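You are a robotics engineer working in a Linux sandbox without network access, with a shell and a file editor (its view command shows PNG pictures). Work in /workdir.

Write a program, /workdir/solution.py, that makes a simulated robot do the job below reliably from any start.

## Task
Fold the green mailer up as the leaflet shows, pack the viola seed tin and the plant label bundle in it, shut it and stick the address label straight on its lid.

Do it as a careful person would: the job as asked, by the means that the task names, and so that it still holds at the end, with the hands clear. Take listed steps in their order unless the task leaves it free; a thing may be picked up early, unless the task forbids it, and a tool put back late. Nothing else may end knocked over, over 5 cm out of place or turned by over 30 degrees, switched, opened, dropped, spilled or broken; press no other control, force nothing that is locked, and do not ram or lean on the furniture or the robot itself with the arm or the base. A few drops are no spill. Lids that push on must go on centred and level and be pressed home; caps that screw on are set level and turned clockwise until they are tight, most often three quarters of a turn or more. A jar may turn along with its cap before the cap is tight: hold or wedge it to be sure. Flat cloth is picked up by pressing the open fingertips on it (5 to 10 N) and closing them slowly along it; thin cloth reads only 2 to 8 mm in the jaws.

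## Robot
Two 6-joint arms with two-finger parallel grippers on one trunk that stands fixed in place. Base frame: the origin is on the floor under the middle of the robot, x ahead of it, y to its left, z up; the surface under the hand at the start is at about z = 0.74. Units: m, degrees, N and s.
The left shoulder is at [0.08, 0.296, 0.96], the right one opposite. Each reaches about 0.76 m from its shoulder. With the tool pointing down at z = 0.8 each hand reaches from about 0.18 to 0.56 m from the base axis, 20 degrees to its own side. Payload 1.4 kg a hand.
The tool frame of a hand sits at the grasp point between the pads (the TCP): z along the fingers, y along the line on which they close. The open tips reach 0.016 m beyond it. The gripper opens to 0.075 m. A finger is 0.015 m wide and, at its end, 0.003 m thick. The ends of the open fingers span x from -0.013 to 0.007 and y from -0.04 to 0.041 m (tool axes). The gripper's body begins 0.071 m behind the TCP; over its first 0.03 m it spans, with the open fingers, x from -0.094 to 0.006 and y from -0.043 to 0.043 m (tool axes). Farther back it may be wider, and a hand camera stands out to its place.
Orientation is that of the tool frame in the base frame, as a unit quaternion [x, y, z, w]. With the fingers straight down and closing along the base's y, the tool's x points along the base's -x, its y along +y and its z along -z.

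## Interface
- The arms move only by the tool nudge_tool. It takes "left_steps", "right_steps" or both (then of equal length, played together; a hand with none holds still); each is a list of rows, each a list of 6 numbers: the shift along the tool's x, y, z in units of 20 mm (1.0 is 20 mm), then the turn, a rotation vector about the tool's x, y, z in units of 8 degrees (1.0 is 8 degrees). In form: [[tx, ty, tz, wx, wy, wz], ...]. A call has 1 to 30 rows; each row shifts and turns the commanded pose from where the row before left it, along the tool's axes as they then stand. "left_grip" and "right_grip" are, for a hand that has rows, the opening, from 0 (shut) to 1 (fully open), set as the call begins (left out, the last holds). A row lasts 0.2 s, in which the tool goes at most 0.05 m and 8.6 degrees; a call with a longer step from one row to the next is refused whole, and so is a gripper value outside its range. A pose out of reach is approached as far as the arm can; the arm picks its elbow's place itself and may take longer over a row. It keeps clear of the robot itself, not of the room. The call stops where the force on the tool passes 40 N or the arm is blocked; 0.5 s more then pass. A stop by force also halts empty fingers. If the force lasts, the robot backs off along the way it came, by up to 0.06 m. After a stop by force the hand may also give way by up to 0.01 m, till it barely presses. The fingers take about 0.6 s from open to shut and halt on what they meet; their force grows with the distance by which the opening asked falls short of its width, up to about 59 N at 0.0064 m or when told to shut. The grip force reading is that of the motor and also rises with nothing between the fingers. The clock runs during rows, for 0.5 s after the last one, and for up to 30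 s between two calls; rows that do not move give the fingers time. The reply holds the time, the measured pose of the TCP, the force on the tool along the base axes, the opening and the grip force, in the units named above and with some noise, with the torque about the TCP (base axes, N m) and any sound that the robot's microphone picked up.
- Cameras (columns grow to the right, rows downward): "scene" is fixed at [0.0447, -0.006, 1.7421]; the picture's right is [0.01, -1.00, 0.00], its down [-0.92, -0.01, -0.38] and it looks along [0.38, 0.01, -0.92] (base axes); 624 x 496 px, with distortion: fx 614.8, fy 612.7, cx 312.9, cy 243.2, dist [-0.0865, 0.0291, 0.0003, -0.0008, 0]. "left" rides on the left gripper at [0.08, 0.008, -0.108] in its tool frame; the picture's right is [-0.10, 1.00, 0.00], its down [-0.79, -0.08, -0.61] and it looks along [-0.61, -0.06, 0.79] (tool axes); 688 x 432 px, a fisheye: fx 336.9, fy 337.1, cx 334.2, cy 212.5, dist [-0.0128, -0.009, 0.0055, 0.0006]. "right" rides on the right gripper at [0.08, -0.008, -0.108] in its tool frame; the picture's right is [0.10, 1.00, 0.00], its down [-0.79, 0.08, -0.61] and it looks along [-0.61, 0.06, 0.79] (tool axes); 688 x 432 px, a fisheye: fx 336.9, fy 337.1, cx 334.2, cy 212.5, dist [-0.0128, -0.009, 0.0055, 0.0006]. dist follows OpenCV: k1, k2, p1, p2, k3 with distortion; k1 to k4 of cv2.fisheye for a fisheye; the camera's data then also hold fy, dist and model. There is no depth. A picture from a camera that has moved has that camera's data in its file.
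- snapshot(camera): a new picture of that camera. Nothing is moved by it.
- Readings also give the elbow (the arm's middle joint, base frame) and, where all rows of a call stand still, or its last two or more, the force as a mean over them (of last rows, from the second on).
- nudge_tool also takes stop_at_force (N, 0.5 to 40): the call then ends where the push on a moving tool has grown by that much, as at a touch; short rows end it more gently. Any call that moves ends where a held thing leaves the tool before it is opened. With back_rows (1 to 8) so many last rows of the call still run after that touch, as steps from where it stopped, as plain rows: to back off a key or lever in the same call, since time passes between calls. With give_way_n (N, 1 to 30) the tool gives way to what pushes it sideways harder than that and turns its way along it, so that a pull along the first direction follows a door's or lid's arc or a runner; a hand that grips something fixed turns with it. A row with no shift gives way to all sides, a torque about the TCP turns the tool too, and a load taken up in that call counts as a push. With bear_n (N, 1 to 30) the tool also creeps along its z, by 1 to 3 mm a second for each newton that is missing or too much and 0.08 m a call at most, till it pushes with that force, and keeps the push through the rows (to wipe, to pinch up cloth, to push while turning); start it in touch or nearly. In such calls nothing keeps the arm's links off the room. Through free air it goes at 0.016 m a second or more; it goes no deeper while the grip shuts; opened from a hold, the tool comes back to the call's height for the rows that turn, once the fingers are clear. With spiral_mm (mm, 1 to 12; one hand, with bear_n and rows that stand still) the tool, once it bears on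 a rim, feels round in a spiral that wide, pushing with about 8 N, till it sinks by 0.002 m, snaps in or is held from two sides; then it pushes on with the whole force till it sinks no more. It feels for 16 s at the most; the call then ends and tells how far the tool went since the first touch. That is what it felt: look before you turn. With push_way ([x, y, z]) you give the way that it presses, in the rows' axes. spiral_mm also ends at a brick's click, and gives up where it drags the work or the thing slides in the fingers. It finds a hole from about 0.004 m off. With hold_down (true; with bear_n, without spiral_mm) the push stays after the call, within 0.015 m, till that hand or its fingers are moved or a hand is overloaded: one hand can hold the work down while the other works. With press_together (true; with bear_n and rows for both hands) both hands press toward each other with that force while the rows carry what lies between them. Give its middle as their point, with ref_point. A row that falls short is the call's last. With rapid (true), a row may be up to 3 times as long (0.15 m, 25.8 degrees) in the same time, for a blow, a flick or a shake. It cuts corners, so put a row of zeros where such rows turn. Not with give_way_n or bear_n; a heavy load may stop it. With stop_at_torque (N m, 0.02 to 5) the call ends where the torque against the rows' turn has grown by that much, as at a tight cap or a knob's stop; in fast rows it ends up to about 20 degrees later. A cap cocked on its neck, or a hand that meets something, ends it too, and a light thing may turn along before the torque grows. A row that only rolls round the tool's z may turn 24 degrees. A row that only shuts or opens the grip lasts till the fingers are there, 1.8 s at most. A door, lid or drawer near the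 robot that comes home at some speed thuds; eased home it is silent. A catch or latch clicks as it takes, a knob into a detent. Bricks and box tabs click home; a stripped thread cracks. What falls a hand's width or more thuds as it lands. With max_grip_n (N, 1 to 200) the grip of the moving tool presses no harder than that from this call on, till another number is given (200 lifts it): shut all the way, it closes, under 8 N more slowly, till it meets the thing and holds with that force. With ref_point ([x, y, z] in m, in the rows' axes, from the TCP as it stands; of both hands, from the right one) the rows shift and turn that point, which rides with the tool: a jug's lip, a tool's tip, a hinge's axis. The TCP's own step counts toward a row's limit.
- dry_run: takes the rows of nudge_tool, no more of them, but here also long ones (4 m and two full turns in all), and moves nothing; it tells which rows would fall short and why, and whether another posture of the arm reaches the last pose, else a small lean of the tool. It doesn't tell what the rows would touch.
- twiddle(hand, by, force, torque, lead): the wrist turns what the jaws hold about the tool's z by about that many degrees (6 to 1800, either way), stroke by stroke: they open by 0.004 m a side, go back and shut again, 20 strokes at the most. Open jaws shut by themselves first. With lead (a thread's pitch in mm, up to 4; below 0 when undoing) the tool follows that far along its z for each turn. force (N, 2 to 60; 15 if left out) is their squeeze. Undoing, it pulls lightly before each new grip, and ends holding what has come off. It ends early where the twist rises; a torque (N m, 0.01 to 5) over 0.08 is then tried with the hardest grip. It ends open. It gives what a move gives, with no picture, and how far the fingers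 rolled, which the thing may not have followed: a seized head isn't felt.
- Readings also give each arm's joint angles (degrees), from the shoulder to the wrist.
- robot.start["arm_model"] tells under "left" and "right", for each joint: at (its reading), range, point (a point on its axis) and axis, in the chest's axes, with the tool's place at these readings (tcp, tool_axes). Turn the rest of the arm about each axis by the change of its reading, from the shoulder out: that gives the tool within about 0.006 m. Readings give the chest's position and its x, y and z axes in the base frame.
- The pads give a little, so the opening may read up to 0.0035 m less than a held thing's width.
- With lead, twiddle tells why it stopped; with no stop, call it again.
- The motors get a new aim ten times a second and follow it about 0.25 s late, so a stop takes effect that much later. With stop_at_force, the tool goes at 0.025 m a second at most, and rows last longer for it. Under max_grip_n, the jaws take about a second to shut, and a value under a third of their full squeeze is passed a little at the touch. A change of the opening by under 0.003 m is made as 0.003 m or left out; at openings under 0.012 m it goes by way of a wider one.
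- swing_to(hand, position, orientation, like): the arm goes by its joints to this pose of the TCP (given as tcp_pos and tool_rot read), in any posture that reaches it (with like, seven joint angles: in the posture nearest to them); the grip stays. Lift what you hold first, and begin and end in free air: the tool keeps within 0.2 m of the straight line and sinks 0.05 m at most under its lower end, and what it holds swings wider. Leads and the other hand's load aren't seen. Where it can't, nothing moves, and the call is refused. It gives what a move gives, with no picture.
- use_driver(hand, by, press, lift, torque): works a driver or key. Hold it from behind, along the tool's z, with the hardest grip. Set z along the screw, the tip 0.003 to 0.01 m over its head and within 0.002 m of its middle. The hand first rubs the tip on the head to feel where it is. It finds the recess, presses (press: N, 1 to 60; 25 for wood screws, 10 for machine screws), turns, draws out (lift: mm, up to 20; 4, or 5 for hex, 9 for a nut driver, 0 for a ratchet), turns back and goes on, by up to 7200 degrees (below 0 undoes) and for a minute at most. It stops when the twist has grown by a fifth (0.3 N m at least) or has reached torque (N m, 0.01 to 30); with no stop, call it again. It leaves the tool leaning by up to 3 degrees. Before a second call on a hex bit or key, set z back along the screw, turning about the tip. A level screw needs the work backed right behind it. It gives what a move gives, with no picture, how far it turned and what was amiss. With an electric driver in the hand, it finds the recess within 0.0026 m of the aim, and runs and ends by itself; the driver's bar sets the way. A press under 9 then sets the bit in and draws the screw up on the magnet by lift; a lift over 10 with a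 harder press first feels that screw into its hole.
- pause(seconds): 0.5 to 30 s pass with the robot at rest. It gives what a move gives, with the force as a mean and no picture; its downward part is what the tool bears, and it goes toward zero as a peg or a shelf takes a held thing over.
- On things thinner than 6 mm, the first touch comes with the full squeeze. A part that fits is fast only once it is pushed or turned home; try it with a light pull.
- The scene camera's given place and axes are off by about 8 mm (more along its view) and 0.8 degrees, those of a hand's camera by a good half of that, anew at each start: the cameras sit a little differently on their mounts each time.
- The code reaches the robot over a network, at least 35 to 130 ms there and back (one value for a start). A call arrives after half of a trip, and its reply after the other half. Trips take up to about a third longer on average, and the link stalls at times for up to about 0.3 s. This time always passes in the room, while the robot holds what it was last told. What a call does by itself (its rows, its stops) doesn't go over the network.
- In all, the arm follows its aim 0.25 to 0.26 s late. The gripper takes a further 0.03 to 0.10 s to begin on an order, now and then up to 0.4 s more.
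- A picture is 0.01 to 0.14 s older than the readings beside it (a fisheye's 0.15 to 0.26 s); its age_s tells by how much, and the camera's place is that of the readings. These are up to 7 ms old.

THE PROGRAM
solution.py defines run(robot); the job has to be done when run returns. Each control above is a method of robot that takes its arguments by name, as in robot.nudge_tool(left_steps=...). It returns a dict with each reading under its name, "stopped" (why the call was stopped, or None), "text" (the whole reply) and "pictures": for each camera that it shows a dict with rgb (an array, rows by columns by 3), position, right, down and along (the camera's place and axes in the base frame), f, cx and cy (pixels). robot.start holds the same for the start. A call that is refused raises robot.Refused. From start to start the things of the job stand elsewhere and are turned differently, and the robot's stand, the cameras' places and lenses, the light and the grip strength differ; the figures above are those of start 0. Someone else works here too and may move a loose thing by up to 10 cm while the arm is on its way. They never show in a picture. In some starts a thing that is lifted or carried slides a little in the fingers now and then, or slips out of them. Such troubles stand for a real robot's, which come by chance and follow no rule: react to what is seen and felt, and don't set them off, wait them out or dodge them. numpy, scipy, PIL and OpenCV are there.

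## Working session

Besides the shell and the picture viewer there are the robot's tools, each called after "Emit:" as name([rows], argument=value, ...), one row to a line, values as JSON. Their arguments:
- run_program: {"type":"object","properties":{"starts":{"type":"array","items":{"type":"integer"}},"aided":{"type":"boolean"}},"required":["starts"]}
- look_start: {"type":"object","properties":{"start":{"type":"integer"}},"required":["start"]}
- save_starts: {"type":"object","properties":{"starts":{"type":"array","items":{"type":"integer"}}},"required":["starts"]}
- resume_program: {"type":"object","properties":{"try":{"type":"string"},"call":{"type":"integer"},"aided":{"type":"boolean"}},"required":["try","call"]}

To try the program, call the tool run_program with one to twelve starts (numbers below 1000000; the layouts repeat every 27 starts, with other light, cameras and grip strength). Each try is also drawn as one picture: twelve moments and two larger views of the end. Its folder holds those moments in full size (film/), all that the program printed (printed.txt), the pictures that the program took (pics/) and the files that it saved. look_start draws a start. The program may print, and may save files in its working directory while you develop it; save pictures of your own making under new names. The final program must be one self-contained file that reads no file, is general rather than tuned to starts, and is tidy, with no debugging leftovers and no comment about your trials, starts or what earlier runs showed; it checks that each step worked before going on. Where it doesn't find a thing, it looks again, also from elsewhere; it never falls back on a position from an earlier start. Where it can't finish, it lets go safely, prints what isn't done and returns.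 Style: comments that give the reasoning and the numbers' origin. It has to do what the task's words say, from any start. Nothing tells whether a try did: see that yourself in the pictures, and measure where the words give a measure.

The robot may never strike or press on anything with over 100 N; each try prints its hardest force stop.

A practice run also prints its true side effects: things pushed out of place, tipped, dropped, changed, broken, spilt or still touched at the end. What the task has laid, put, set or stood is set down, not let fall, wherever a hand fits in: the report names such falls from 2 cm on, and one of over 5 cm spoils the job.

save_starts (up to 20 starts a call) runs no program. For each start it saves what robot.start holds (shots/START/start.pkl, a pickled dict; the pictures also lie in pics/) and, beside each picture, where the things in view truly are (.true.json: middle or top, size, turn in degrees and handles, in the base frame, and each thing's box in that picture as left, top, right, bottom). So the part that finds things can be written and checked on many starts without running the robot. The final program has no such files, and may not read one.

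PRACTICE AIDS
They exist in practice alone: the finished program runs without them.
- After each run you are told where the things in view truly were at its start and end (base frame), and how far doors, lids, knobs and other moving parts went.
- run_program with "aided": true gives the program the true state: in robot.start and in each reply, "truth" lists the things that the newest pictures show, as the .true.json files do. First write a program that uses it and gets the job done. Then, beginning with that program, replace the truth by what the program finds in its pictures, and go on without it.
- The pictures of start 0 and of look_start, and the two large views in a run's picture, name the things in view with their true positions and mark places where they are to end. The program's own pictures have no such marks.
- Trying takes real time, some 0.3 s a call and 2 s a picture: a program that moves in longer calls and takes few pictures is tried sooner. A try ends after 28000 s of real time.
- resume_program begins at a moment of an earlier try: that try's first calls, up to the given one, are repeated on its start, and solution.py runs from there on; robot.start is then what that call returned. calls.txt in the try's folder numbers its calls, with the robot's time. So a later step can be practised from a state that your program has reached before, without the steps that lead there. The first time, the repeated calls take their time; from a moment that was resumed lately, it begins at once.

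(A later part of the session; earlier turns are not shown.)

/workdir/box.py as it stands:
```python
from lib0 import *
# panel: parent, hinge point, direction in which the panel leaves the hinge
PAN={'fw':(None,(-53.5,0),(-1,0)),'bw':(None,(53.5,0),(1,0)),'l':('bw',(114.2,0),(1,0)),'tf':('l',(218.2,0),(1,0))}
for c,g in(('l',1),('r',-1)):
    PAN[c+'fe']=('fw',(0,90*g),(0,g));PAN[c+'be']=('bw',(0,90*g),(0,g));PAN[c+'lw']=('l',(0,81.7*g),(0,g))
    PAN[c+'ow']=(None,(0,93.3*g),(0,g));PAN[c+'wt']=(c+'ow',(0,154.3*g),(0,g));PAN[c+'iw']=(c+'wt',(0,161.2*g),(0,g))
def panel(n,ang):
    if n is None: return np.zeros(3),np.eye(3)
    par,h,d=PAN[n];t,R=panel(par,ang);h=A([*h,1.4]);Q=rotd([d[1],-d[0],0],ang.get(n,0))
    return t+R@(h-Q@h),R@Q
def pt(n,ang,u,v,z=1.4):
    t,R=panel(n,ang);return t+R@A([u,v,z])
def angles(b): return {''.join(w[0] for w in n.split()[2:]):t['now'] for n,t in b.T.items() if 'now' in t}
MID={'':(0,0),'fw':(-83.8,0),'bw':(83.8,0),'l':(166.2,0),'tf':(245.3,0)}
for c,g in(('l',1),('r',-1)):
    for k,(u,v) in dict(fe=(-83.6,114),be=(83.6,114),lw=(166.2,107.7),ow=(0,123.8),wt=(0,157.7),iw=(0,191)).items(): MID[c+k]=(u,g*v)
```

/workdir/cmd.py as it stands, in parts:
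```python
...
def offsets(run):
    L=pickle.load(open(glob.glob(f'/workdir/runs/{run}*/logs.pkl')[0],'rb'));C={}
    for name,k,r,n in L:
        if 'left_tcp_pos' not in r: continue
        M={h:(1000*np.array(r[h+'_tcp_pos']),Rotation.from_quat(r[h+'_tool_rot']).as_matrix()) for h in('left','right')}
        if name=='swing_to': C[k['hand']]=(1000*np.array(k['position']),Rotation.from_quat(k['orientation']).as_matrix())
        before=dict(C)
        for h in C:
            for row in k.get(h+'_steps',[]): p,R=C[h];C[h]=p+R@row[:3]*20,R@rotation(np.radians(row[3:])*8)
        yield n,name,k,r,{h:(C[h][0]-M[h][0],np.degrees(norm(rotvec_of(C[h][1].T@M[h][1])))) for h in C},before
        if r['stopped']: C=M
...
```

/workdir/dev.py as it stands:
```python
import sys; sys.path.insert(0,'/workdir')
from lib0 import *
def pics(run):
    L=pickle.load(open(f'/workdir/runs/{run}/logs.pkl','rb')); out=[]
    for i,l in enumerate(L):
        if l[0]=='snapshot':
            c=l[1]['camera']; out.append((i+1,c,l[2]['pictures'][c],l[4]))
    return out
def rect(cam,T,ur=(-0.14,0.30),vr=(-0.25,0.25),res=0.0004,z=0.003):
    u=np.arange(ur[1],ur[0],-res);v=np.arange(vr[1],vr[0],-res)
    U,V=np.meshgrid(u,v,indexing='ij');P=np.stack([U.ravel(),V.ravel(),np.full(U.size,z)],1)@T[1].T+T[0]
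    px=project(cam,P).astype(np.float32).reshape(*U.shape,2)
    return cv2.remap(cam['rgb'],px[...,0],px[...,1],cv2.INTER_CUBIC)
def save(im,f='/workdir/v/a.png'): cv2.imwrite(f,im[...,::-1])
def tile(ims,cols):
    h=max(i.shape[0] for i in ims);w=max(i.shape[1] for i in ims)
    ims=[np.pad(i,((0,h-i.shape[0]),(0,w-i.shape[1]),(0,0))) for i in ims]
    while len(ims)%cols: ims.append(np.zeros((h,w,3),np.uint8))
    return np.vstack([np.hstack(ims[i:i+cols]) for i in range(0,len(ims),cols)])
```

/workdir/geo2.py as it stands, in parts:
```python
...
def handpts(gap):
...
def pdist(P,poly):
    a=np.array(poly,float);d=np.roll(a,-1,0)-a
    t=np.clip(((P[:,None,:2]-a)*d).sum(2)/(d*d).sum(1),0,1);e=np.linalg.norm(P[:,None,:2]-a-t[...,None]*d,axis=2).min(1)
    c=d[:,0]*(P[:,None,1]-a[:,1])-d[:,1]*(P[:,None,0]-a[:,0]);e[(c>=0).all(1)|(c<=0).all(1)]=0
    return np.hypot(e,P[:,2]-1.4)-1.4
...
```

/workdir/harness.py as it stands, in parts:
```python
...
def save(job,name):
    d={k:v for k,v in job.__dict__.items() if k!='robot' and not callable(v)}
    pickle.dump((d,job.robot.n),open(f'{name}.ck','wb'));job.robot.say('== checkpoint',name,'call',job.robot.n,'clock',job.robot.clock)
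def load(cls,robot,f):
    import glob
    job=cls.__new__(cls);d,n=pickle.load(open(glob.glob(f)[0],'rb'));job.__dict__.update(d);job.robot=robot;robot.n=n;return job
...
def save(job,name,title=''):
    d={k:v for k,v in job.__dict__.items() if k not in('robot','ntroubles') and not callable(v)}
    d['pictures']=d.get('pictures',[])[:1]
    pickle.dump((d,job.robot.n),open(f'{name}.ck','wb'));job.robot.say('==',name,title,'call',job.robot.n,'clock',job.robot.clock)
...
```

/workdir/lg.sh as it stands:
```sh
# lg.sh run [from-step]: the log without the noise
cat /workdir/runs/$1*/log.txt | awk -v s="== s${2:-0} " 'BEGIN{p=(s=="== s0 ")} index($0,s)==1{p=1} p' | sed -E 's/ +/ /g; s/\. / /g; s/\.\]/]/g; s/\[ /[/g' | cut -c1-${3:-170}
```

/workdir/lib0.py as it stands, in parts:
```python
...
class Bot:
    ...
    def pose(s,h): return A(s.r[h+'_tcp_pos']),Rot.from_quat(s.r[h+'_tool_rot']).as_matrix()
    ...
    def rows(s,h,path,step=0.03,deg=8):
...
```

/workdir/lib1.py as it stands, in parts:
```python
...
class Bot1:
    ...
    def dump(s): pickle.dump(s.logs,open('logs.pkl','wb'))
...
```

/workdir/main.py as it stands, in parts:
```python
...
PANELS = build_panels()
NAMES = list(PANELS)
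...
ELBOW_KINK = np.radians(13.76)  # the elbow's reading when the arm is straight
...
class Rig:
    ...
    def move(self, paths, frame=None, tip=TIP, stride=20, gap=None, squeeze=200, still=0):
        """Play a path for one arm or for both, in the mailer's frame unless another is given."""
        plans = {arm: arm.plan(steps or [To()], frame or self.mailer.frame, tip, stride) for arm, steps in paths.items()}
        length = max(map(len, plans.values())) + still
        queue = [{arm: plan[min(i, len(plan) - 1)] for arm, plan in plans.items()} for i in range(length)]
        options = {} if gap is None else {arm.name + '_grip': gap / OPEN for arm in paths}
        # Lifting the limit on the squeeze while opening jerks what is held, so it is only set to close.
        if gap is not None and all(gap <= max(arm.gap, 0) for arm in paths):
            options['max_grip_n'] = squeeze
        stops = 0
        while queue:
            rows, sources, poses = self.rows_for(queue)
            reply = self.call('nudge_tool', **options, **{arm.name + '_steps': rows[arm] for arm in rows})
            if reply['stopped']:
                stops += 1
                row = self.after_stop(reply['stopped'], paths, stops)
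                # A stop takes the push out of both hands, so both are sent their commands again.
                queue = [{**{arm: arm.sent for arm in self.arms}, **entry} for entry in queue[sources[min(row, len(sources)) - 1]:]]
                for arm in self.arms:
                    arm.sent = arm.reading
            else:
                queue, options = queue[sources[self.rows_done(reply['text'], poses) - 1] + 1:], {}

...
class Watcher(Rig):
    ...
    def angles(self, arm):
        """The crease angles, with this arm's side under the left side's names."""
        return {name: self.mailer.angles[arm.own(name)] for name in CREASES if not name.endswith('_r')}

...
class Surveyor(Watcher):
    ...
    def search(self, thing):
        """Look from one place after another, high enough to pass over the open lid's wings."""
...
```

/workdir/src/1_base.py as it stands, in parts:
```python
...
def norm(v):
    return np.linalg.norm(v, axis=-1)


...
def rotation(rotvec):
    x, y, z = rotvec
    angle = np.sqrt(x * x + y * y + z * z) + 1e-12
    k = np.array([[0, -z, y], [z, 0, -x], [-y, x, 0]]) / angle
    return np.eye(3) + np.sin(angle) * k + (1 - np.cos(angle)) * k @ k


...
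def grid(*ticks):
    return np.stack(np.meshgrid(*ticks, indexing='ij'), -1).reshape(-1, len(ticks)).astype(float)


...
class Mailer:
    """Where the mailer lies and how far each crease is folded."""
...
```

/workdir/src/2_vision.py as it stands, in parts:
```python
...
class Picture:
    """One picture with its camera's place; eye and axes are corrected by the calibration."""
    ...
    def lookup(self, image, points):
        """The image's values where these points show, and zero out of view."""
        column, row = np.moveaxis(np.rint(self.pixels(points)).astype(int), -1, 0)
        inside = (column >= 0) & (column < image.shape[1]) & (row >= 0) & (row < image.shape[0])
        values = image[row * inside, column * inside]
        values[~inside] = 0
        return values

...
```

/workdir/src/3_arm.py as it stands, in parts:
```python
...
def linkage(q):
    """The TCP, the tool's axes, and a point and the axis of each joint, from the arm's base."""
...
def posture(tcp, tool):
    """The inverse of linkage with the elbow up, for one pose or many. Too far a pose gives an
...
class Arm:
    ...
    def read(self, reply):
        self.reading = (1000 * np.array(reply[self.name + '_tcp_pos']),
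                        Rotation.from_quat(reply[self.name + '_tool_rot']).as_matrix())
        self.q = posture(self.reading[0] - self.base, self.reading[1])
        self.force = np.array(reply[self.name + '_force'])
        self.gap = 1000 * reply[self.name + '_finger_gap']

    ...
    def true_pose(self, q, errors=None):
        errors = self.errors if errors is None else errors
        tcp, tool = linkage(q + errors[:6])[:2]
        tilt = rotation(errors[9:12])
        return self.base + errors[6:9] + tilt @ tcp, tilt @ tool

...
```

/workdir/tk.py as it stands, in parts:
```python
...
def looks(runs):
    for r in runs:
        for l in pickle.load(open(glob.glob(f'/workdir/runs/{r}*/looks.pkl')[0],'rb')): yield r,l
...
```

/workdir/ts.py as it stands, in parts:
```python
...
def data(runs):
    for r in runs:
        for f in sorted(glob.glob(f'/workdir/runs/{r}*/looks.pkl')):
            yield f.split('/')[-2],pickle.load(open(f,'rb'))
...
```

```bash
cd /workdir && cat > carve.py <<'E'
"visual hull of the wrist's links from scene pictures"
from harness import *
import glob,json
from dev import save,tile
def frames(arm,q):
    q=q+arm.errors[:6];tilt=rotation(arm.errors[9:12]);tcp,tool,P,A=linkage(q);tur=rotation(Z*q[0])
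    fore,wr=(tur@rotation(Y*a) for a in(q[1]+q[2]-ELBOW_KINK,q[1]+q[2]+q[3]));b=arm.base+arm.errors[6:9]
    return dict(fore=(b+tilt@P[3],tilt@fore),wrist=(b+tilt@P[4],tilt@wr),tool=(b+tilt@P[4],tilt@tool))
G={'fore':(np.arange(-90,91,4),np.arange(-70,71,4),np.arange(-260,61,4)),'wrist':(np.arange(-90,111,4),np.arange(-70,71,4),np.arange(-120,81,4)),'tool':(np.arange(-80,170,4),np.arange(-70,71,4),np.arange(-50,190,4))}
if __name__=='__main__':
    V={k:grid(*g) for k,g in G.items()};free={k:np.zeros(len(v)) for k,v in V.items()};N=0
    for d in sorted(glob.glob('runs/09[78]_*')):
        job,_=pickle.load(open(d+'/s1.ck','rb'));L=[l for l in pickle.load(open(d+'/logs.pkl','rb'))]
        fs=sorted(glob.glob(d+'/pics/*.png'))[3:];state=None;i=0;last=None
        for name,k,r,n in L:
            if 'left_tcp_pos' in r and name!='snapshot': state=r
            if name!='snapshot': continue
            f=fs[i];i+=1;assert k['camera'] in f
            if k['camera']!='scene' or state is last or n%2: continue
            last=state
            sh=json.load(open(f[:-3]+'json'));sh['rgb']=cv2.imread(f)[...,::-1];p=Picture(sh,job['table_colours']['scene'])
            e=job['scene_error'];p.eye,p.axes=p.told[0]+e[:3],rotation(e[3:])@p.told[1]
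            ok=cv2.morphologyEx(((p.table&(p.rgb[...,1]>0.6))|p.mailer).astype(np.uint8),cv2.MORPH_OPEN,np.ones((3,3)))
            for arm in job['arms']:
                arm.read(state)
                if norm(arm.force)>14: continue
                N+=1
                for key,(o,R) in frames(arm,arm.q).items(): free[key]+=p.lookup(ok,o+V[key]@R.T)
    pickle.dump((free,N),open('carve.pkl','wb'));print(N)
E
time python carve.py; cat > carve2.py <<'E'
from carve import *
free,N=pickle.load(open('carve.pkl','rb'));ims=[]
for k,g in G.items():
    F=free[k].reshape([len(t) for t in g])/N
    for ax,(a,b) in((1,(0,2)),(0,(1,2)),(2,(0,1))):
        im=np.clip(F.min(ax)*1200,0,255).astype(np.uint8);im=cv2.cvtColor(cv2.resize(im,None,fx=6,fy=6,interpolation=cv2.INTER_NEAREST),cv2.COLOR_GRAY2RGB)
        for t in range(-300,300,50):
            c=(255,0,0) if t==0 else (0,160,255)
            y=int((t-g[a][0]+2)*1.5);x=int((t-g[b][0]+2)*1.5);cv2.line(im,(0,y),(999,y),c);cv2.line(im,(x,0),(x,999),c)
        cv2.putText(im,f'{k} down={"xyz"[a]} right={"xyz"[b]}',(5,15),0,0.5,(0,180,0),2);ims.append(im)
save(tile(ims,3))
E
python carve2.py
```

```text
524
real	0m28.933s
user	0m55.298s
sys	0m0.819s
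```

View /workdir/v/a.png

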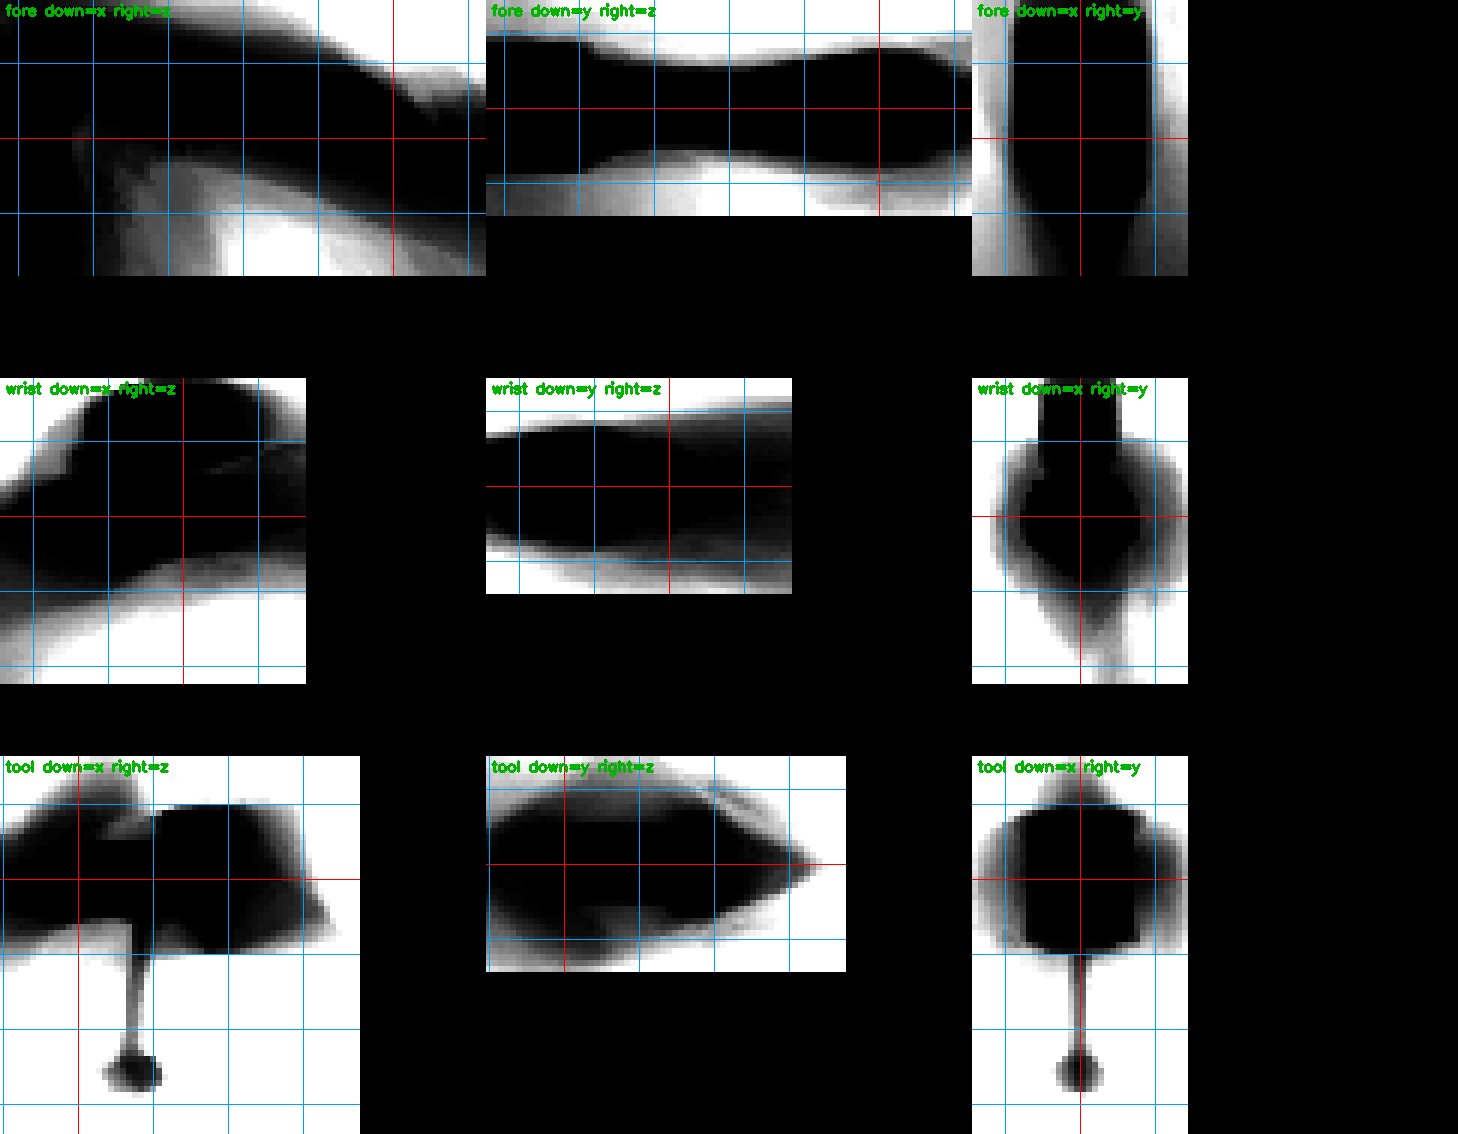

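```bash
cd /workdir && cat > cl.py <<'E'
"cl.py run [limit]: clearance of arm parts from the lid and wings as last seen, at the end of each call"
from carve import *
from geo2 import handpts,pdist
def parts(arm):
    F=frames(arm,arm.q);tcp,tool=arm.true_pose(arm.q)
    out={k:np.c_[P[:,:3]@tool.T+tcp,P[:,3]] for k,P in handpts(max(arm.gap,0)).items() if k!='tip'}
    o,R=F['wrist'];out['motor']=np.array([[*(o+R@[x,0,0]),29] for x in(-30,-50,-68)])
    out['link4']=np.array([[*(o+R@[x,0,z]),33] for x,z in((0,-74),(-20,-45),(0,0))])
    o,R=F['fore'];out['fore']=np.array([[*(o+R@[0,0,z]),36] for z in(0,-40,-80)])
    return out
if __name__=='__main__':
  lim=float(os.environ.get('LIM',6))
  for run in sys.argv[1:]:
    d=glob.glob(f'runs/{run}*')[0];job,_=pickle.load(open(sorted(glob.glob(d+'/s*.ck'))[0],'rb'));L=pickle.load(open(d+'/logs.pkl','rb'))
    K={l['n']:Mailer(*l['got']) for l in pickle.load(open(d+'/looks.pkl','rb'))};m=None
    steps={int(l.split()[-3]):l.split()[1] for l in open(d+'/log.txt') if l.startswith('==')};st=None;rows={}
    for name,k,r,n in L:
        m=K.get(n,m)
        if name=='nudge_tool' and m and m.angles['back']>60 and st not in('s1','s2','s10','s11','s12','s13','s14'):
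            for arm in job['arms']:
                if arm.name+'_steps' not in k: continue
                arm.read(r)
                for part,P in parts(arm).items():
                    for nm in('lid','tuck','wing','wing_r'):
                        if part=='finger' and 'wing' in nm: continue
                        i=NAMES.index(nm);c=(pdist((P[:,:3]-m.shifts[i])@m.turns[i],PANELS[nm].outline)-P[:,3]).min()
                        key=(st,arm.name[0],part,nm)
                        if c<lim and c<rows.get(key,(99,))[0]: rows[key]=(round(c),n,m.pose.round().astype(int).tolist(),round(m.angles[nm]),round(m.angles['back']+m.angles['lid']))
        st=steps.get(n,st)
    for k,v in rows.items(): print(run[-10:],*k,*v)
E
python cl.py 098_start2 098_start3 098_start4 098_start5 097_start1 097_start2 096 093 2>&1 | tail -70
```

```text
098_start2 s3 r body lid 3 130 [372, -86, -10] -7 82
098_start2 s3 r body wing_r 3 130 [372, -86, -10] -2 82
098_start2 s4 r body wing_r 0 199 [409, -34, -1] 2 82
098_start2 s6 l body tuck 0 282 [406, -59, 6] 0 94
098_start2 s7 r finger tuck 6 345 [391, 91, -3] 2 97
098_start2 s7 r body tuck 3 345 [391, 91, -3] 2 97
098_start2 s7 r body lid 4 356 [394, 93, -2] 9 98
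098_start2 s7 r body wing_r 4 356 [394, 93, -2] 2 98
098_start3 s3 l body wing 1 126 [388, 66, -10] 31 95
098_start3 s3 r body lid 1 134 [360, -9, -12] 6 89
098_start3 s3 r body wing_r 1 134 [360, -9, -12] -12 89
098_start3 s4 r motor tuck 2 230 [371, 89, 7] 2 83
098_start3 s5 l body wing 2 275 [379, 36, -14] 31 74
098_start3 s6 l body tuck 4 344 [431, 57, 12] 1 94
098_start4 s3 r finger lid 3 122 [397, -36, -15] 6 94
098_start4 s3 r body lid 2 122 [397, -36, -15] 6 94
098_start4 s3 r body tuck -1 122 [397, -36, -15] 1 94
098_start4 s3 r body wing_r 2 122 [397, -36, -15] -3 94
098_start4 s3 l body lid -1 127 [445, -14, -5] 5 90
098_start4 s3 l body wing -1 127 [445, -14, -5] 0 90
098_start4 s3 l motor tuck 5 128 [445, -14, -5] 2 90
098_start4 s4 r motor tuck 6 259 [439, -30, -5] 1 82
098_start4 s4 r body wing_r 0 269 [439, -29, -5] -3 82
098_start4 s6 l body tuck 1 344 [445, -24, -3] 2 94
098_start4 s7 r finger tuck 3 409 [410, 26, 4] 1 96
098_start4 s7 r body tuck 5 409 [410, 26, 4] 1 96
098_start5 s3 l finger lid 3 133 [406, 33, -7] 7 96
098_start5 s3 l body lid -1 134 [406, 33, -7] 7 96
098_start5 s3 l body tuck 0 133 [406, 33, -7] 2 96
098_start5 s3 l body wing -1 134 [406, 33, -7] 31 96
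098_start5 s3 l motor tuck -19 134 [406, 33, -7] 2 96
098_start5 s5 l body wing 2 224 [420, 28, -10] 26 75
098_start5 s6 r body tuck 4 272 [422, 24, -12] 0 93
098_start5 s6 l body wing 5 281 [423, 24, -13] 21 93
098_start5 s7 l body tuck -1 356 [397, -13, -2] 0 91
097_start1 s3 r body lid 3 134 [378, -97, -6] -10 81
097_start1 s3 r body wing_r 3 134 [378, -97, -6] -3 81
097_start1 s4 r body wing_r 1 188 [392, -97, -6] 1 82
097_start1 s6 l finger tuck 5 255 [398, -94, -5] 3 94
097_start1 s6 l body tuck 5 255 [398, -94, -5] 3 94
097_start1 s7 r finger tuck 5 323 [396, -15, 0] 2 96
097_start1 s7 r body tuck 4 323 [396, -15, 0] 2 96
097_start1 s8 l finger lid 2 372 [382, -31, 12] 8 97
097_start1 s9 l motor tuck -1 400 [372, -52, 28] 2 95
097_start2 s3 r body lid -1 130 [396, -31, 0] 4 91
097_start2 s3 r body tuck 6 129 [396, -31, 0] 2 91
097_start2 s3 r body wing_r 0 130 [396, -31, 0] 1 91
097_start2 s3 r motor tuck 4 130 [396, -31, 0] 2 91
097_start2 s4 r body wing_r 4 204 [411, -30, 1] 1 80
097_start2 s6 l body tuck 5 288 [424, 0, 13] 0 94
096 s3 l body lid 3 122 [387, 2, 10] 7 96
096 s3 l body tuck 1 122 [387, 2, 10] 2 96
096 s3 l body wing 3 122 [387, 2, 10] -3 96
096 s3 r body lid 2 128 [406, -21, 0] 2 90
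096 s3 r body tuck 6 127 [406, -21, 0] 3 90
096 s3 r body wing_r 2 128 [406, -21, 0] -1 90
096 s3 r motor tuck 0 128 [406, -21, 0] 3 90
096 s4 r motor tuck 2 199 [426, -16, -1] 1 84
096 s4 r body wing_r 0 206 [427, -16, -1] 0 82
096 s4 r finger lid 6 207 [427, -16, -1] 8 82
096 s6 l body tuck 4 273 [429, -12, 1] 1 94
096 s7 r finger tuck 0 330 [435, -17, 1] 1 97
096 s7 r body tuck 2 330 [435, -17, 1] 1 97
096 s7 r body lid 3 350 [438, -15, 2] 8 96
096 s7 r body wing_r 3 350 [438, -15, 2] -1 96
096 s8 l finger lid 1 370 [440, -17, 2] 6 95
096 s8 l motor tuck 5 371 [440, -17, 2] 2 95
096 s9 l motor lid 5 393 [445, -17, 2] 5 95
096 s9 l motor tuck -7 393 [445, -17, 2] 2 95
```

```bash
cd /workdir && python cmd.py 098_start3 137 143 | cut -c1-230; sh lg.sh 098_start3 3 130 | sed -n 17,34p | grep -v "out of reach"; echo; sh lg.sh 098_start4 3 130 | sed -n 17,50p | grep -v "out of reach"; python cmd.py 098_start4 176 180 | cut -c1-230
```

```text
137 nudge_tool {'l': 6} {'l': ([-1.0, 0.0, -5.0], 1), 'r': ([-40.0, -29.0, -42.0], 10)} [-0.6, 1.1, 1.1] [-2.4, 2.0, 21.2] None
138 nudge_tool {'l': 6} {'l': ([-2.0, 2.0, -7.0], 1), 'r': ([-40.0, -29.0, -42.0], 10)} [0.4, 1.2, 5.2] [-1.3, 1.9, 21.3] None
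139 nudge_tool {'l': 4, 'r': 4} {'l': ([3.0, -14.0, -0.0], 2), 'r': ([-31.0, -11.0, -37.0], 7)} [-0.4, 4.3, 2.8] [-2.5, -0.3, 20.9] None
141 nudge_tool {'l': 3, 'r': 3} {'l': ([0.0, -44.0, 14.0], 10), 'r': ([-20.0, 15.0, -28.0], 7)} [-0.3, 10.2, 0.4] [-1.0, -5.7, 17.3] None
142 nudge_tool {'l': 12, 'r': 12} {'l': ([-1.0, -48.0, 37.0], 4), 'r': ([-34.0, -12.0, -42.0], 8)} [0.5, 0.0, -0.6] [0.2, 0.5, 1.2] stopped in row 6 (left hand): the arm was blocked (hand on s
143 nudge_tool {'l': 4, 'r': 4} {'l': ([0.0, 2.0, 1.0], 1), 'r': ([2.0, -1.0, 2.0], 1)} [0.2, -0.1, -1.2] [0.0, -0.2, 1.5] None
176 prised lfe=73 | d [-0 -1] 0 L[-64 63 41][-2 -6 -16]g74.9 R[15 40 4][-2 -1 1]g74.9
179 LOOK [360 -10 -10] lfe=35
183 pinched | d [1 -0] 0 L[-89 105 13][-1 1 1]g2.0 R[16 40 3][-2 -1 0]g74.9
185 top lfe=7 low=-4 fw=100 | d [0 -2] 4 L[-55 108 32][-9 0 -3]g2.0 R[18 38 5][0 -2 2]g74.5
190 LOOK [365 -7 -9] fw=52 lfe=26 low=-1
194 pinched lfe=17 | d [2 -3] 0 L[-68 108 31][3 0 -1]g2.0 R[14 41 4][2 -4 1]g74.9
196 top lfe=-33 fw=144 rfe=-19 | d [1 -3] 0 L[-30 102 30][-6 -2 6]g3.9 R[22 40 5][10 -5 2]g74.9
210 LOOK [369 -9 -12] fw=89 bw=75 lfe=-5 rfe=1 ERR rfe=1(-16)
== s4 fold the right ears call 210 clock 433.4
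 plan [369 -9 -12] Rchest=4 Rroom=22
 plan -> [340 105 0] for [370 90 8]
217 LOOK [357 91 -3] fw=81 rfe=-6 lbe=-11 ERR rfe=-6(-16)

150 prised rfe=15 | d [-4 4] -2 L[15 39 1][-1 -2 -2]g74.9 R[-69 95 24][-7 25 -33]g74.9
153 LOOK [444 -13 -7] rfe=-0
157 edge3 | d [-1 2] 0 L[16 38 1][-1 -3 -2]g74.9 R[-65 103 11][3 0 0]g74.9
170 prised bw=76 rfe=25 | d [-4 4] -3 L[16 39 1][-1 -2 -2]g74.9 R[-74 91 30][-6 21 -27]g74.9
173 LOOK [441 -11 -10] rfe=8
177 edge3 | d [-1 2] 0 L[17 36 1][-1 -3 -2]g74.9 R[-56 101 11][-1 -2 0]g74.9
 ! 179 stopped in row 2 (left hand): the arm was blocked (hand on something outside); the commanded pose is now the measured one
179 TROUBLE While trying to fold the front wall: a move stopped in row 2 (left hand): the arm was blocked (hand on something outsi
194 LOOK [443 -8 -10] rfe=11 rwt=4
198 LOOK [444 -10 -10] rbe=-13
202 edge3 rwt=0 | d [-2 1] 0 L[13 38 0][-3 -4 -3]g74.9 R[-65 101 11][-4 -1 0]g74.9
212 prised rfe=78 | d [-2 1] 0 L[14 40 1][-2 -2 -2]g74.9 R[-66 63 52][-4 -6 -5]g74.9
215 LOOK [443 -10 -10] l=9 rfe=37 rwt=3 riw=-3
219 pinched rwt=0 l=6 | d [-1 2] 0 L[15 40 0][-2 -2 -3]g74.9 R[-87 105 13][1 0 1]g2.3
176 nudge_tool {'r': 4, 'l': 4} {'l': ([-75.0, 383.0, 92.0], 79), 'r': ([-70.0, 295.0, 84.0], 161)} [-2.1, 3.1, 19.6] [-1.5, -2.4, 4.1] None
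178 nudge_tool {'r': 3, 'l': 3} {'l': ([-72.0, 370.0, 66.0], 75), 'r': ([-83.0, 248.0, 77.0], 169)} [-0.9, 6.2, 17.2] [-3.0, -10.0, 2.2] None
179 nudge_tool {'r': 12, 'l': 12} {'l': ([-80.0, 381.0, 86.0], 79), 'r': ([-79.0, 251.0, 54.0], 162)} [0.7, 0.2, 0.4] [-0.2, -0.4, 1.3] stopped in row 2 (left hand): the arm was blocked (hand on s
180 nudge_tool {'l': 4, 'r': 4} {'l': ([2.0, 1.0, 2.0], 0), 'r': ([2.0, 0.0, 2.0], 0)} [0.5, 0.2, -0.5] [-0.5, -0.2, -0.2] None
```

```bash
cd /workdir && cat > bl.py <<'E'
from cmd_ import *
E
cp cmd.py cmd_.py; cat > bl.py <<'E'
from harness import *
import glob
for f in sorted(glob.glob('runs/*/logs.pkl'))[-70:]:
    try: L=pickle.load(open(f,'rb'))
    except Exception as e: continue
    for i,l in enumerate(L):
        r=l[2]
        if isinstance(r,dict) and r.get('stopped') and 'blocked' in r['stopped']:
            h='left' if 'left hand' in r['stopped'] else 'right';rows=np.array(l[1].get(h+'_steps',[[0]*6]))
            prev=[x for x in L[:i] if x[0]=='nudge_tool'][-1]
            print(f[5:-9],l[3],r['stopped'][:75]);print('   rows mm',norm(rows[:,:3]*20).round(0)[:12],'moved',(1000*(np.array(r[h+'_tcp_pos'])-prev[2][h+'_tcp_pos'])).round(),'dt',round(r['clock']-prev[2]['clock'],1),'F',prev[2][h+'_force'],'q',prev[2][h+'_joint angles'])
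E
python bl.py 2>&1 | tail -40; python - <<'E'
import pickle
L=pickle.load(open('/workdir/runs/098_start3/logs.pkl','rb'))
print([l for l in L if l[3]==142][0][2]['text'][:900])
E
```

```text
059_start18 {'right': (array([ 0.3, -0.2,  0.7]), array([[-0.9,  0.1,  0.4],
       [-0.1,  0.9, -0.3],
       [-0.4, -0.3, -0.9]])), 'left': (array([0.3, 0.2, 0.7]), array([[-0.9,  0. ,  0.3],
       [-0. ,  1. , -0.1],
       [-0.3, -0.1, -0.9]]))} stopped in row 3 (right hand): the arm was blocked (hand on something outsi
   rows mm [16. 16.  0.] moved [12.  3.  3.] dt 1.7 F [-1.8, 11.4, 10.7] q [36.8, 29.7, 0.0, 122.1, 3.1, 108.6, 34.9]
076_start10 147 stopped in row 14 (right hand): the arm was blocked; the commanded pose is 
   rows mm [18. 16. 16. 16. 16. 17. 17. 28. 28. 33.  4.  4.] moved [-81. -26.   8.] dt 3.9 F [-0.2, -0.3, -1.9] q [40.3, 79.1, 0.0, 11.5, 65.4, 103.8, 23.2]
097_start5 80 stopped in row 4 (right hand): the arm was blocked (hand on something outsi
   rows mm [18.  2.  2.  0.] moved [ 7.  3. 10.] dt 1.6 F [-2.3, -3.0, 27.2] q [27.8, 58.9, 0.0, 71.0, 26.4, 72.9, -58.7]
097_start5 98 stopped in row 4 (right hand): the arm was blocked (hand on something outsi
   rows mm [18.  2.  2.  0.] moved [ 7.  3. 12.] dt 1.2 F [-2.9, -2.1, 28.4] q [28.0, 59.4, 0.0, 70.2, 26.8, 72.9, -58.5]
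097_start5 116 stopped in row 4 (right hand): the arm was blocked (hand on something outsi
   rows mm [18.  2.  2.  0.] moved [ 6.  3. 11.] dt 1.9 F [-2.7, -2.4, 27.1] q [28.1, 59.0, 0.0, 70.9, 26.5, 72.8, -58.9]
098_start3 142 stopped in row 6 (left hand): the arm was blocked (hand on something outsid
   rows mm [ 5. 16.  4.  4.  3.  3.  3.  2.  2.  2.  3.  3.] moved [-2.  5. 17.] dt 1.6 F [-0.3, 10.2, 0.4] q [27.7, 27.0, 0.0, 126.8, 14.9, 80.2, 28.1]
098_start4 179 stopped in row 2 (left hand): the arm was blocked (hand on something outsid
   rows mm [4. 0. 1. 1. 2. 2. 6. 5. 5. 4. 4. 3.] moved [5. 4. 5.] dt 0.9 F [-0.9, 6.2, 17.2] q [38.5, 46.9, 0.0, 91.4, 13.0, 102.7, 32.8]
clock: 279.4
left_tcp_pos: [0.3101, 0.1169, 0.7814]
left_tool_rot: [0.005, 0.993, -0.111, 0.047]
left_force: [0.5, 0.0, -0.6]
left_wrist_torque: [0.08, -0.01, -0.03]
left_finger_gap: 0.0749
left_grip_force: 0.1
left_joint angles: [27.7, 23.8, 0.0, 126.2, 19.4, 81.3, 28.0]
left_elbow: [0.1722, 0.2411, 1.202]
right_tcp_pos: [0.3585, -0.0431, 0.7605]
right_tool_rot: [0.118, 0.967, -0.016, 0.223]
right_force: [0.2, 0.5, 1.2]
right_wrist_torque: [-0.02, 0.03, -0.02]
right_finger_gap: 0.0749
right_grip_force: 0.1
right_joint angles: [44.5, 35.1, 0.0, 112.7, 16.9, 111.1, 55.6]
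right_elbow: [0.182, -0.1799, 1.176]
left joints allow a turn about the tool's z of: [60.0, -90.0]
right joints allow a turn about the tool's z of: [60.0, -180.0]
chest position: [0.0001, -0.0, 0.9601]
chest axes: [[1.0, 0.0, 0.0], [0.0, 1.0, 0.0], [0.0, 0.0, 1.0]]
stops so far: 1
stopped in row 6 (left hand): the arm was
```

```bash
cd /workdir && cat > bl2.py <<'E'
from cmd_ import *
S=pickle.load(open('shots/18/start.pkl','rb'));A={h:Arm(h,S) for h in('left','right')}
out=[]
for run in sys.argv[1:]:
    good=True
    for n,name,k,r,o,before in offsets(run):
        if 'short' in r['text']: good=False
        for h in before:
            if h+'_steps' not in k or not good: continue
            a=A[h];a.read(r);p,R=before[h];Q=[]
            for row in k[h+'_steps']: p,R=p+R@row[:3]*20,R@rotation(np.radians(row[3:])*8);Q.append(posture(p-a.base,R))
            if r['stopped'] and 'blocked' in r['stopped']:
                row=int(re.search(r'row (\d+)',r['stopped']).group(1));print('BLOCKED',run,n,h,h in r['stopped'],np.degrees(Q[row-1]-last[h]),np.degrees(Q[row-1]-a.q))
            elif not r['stopped']: out.append((np.degrees(abs(Q[-1]-a.q)),run,n,h,len(Q)))
        last={h:(A[h].read(r),A[h].q)[1] for h in A}
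        if r['stopped']: good=True
for j in range(6): print(j,[(round(e[0][j],1),e[1][-6:],e[2]) for e in sorted(out,key=lambda e:-e[0][j])[:5]])
E
python bl2.py 098_start3 097_start5 098_start2 098_start5 097_start1 096 098_start0 098_start1
```

```text
BLOCKED 098_start3 142 left True [-2.8 -5.1 -2.8  3.2 -7.9 -4.1] [-2.9 -1.8 -2.2 -1.3 -8.9 -4.2]
BLOCKED 098_start3 142 right False [ 0.3  4.2  1.4 -3.4  6.1  2.7] [ 0.5  4.4  1.6 -4.1  7.8  3.6]
BLOCKED 097_start5 80 left False [-2.4  3.2 -2.7  0.3 -2.  -2.1] [-1.5  2.5 -0.8 -0.7 -2.3 -1.4]
BLOCKED 097_start5 80 right True [ 0.7 10.2  5.4  6.   1.5  2.9] [ 1.1 11.1  5.6  7.   0.9  1.3]
BLOCKED 097_start5 98 left False [-2.4  3.4 -3.   0.7 -2.  -2.2] [-2.2  2.9 -1.7 -0.4 -2.3 -2.1]
BLOCKED 097_start5 98 right True [ 0.7 10.   5.6  6.   1.6  2.6] [ 0.9 11.   5.8  6.7  1.3  1.3]
BLOCKED 097_start5 116 left False [-2.3  3.8 -3.8  1.3 -2.1 -2.2] [-1.4  2.9 -1.7 -0.2 -2.7 -1.3]
BLOCKED 097_start5 116 right True [ 0.7 10.5  4.8  6.4  1.5  3. ] [ 1.  11.4  5.1  7.1  0.7  1.5]
0 [(np.float64(4.8), 'start1', 75), (np.float64(4.7), 'start5', 82), (np.float64(4.3), 'start2', 71), (np.float64(4.2), 'start3', 75), (np.float64(4.2), 'start0', 75)]
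1 [(np.float64(10.2), 'start5', 111), (np.float64(9.9), 'start5', 75), (np.float64(9.6), 'start5', 93), (np.float64(9.2), 'start1', 78), (np.float64(9.2), 'start1', 76)]
2 [(np.float64(5.2), 'start5', 93), (np.float64(5.0), 'start5', 75), (np.float64(4.7), 'start1', 62), (np.float64(4.6), 'start1', 78), (np.float64(4.6), 'start1', 73)]
3 [(np.float64(8.3), 'start3', 420), (np.float64(7.8), 'start3', 424), (np.float64(7.5), 'start5', 144), (np.float64(7.3), 'start2', 328), (np.float64(6.9), 'start2', 71)]
4 [(np.float64(15.0), 'start1', 437), (np.float64(13.0), '096', 413), (np.float64(12.1), 'start1', 69), (np.float64(11.5), 'start3', 75), (np.float64(11.2), 'start2', 71)]
5 [(np.float64(11.5), 'start1', 437), (np.float64(10.2), '096', 413), (np.float64(8.0), 'start5', 165), (np.float64(7.5), '096', 183), (np.float64(7.4), 'start1', 165)]
```

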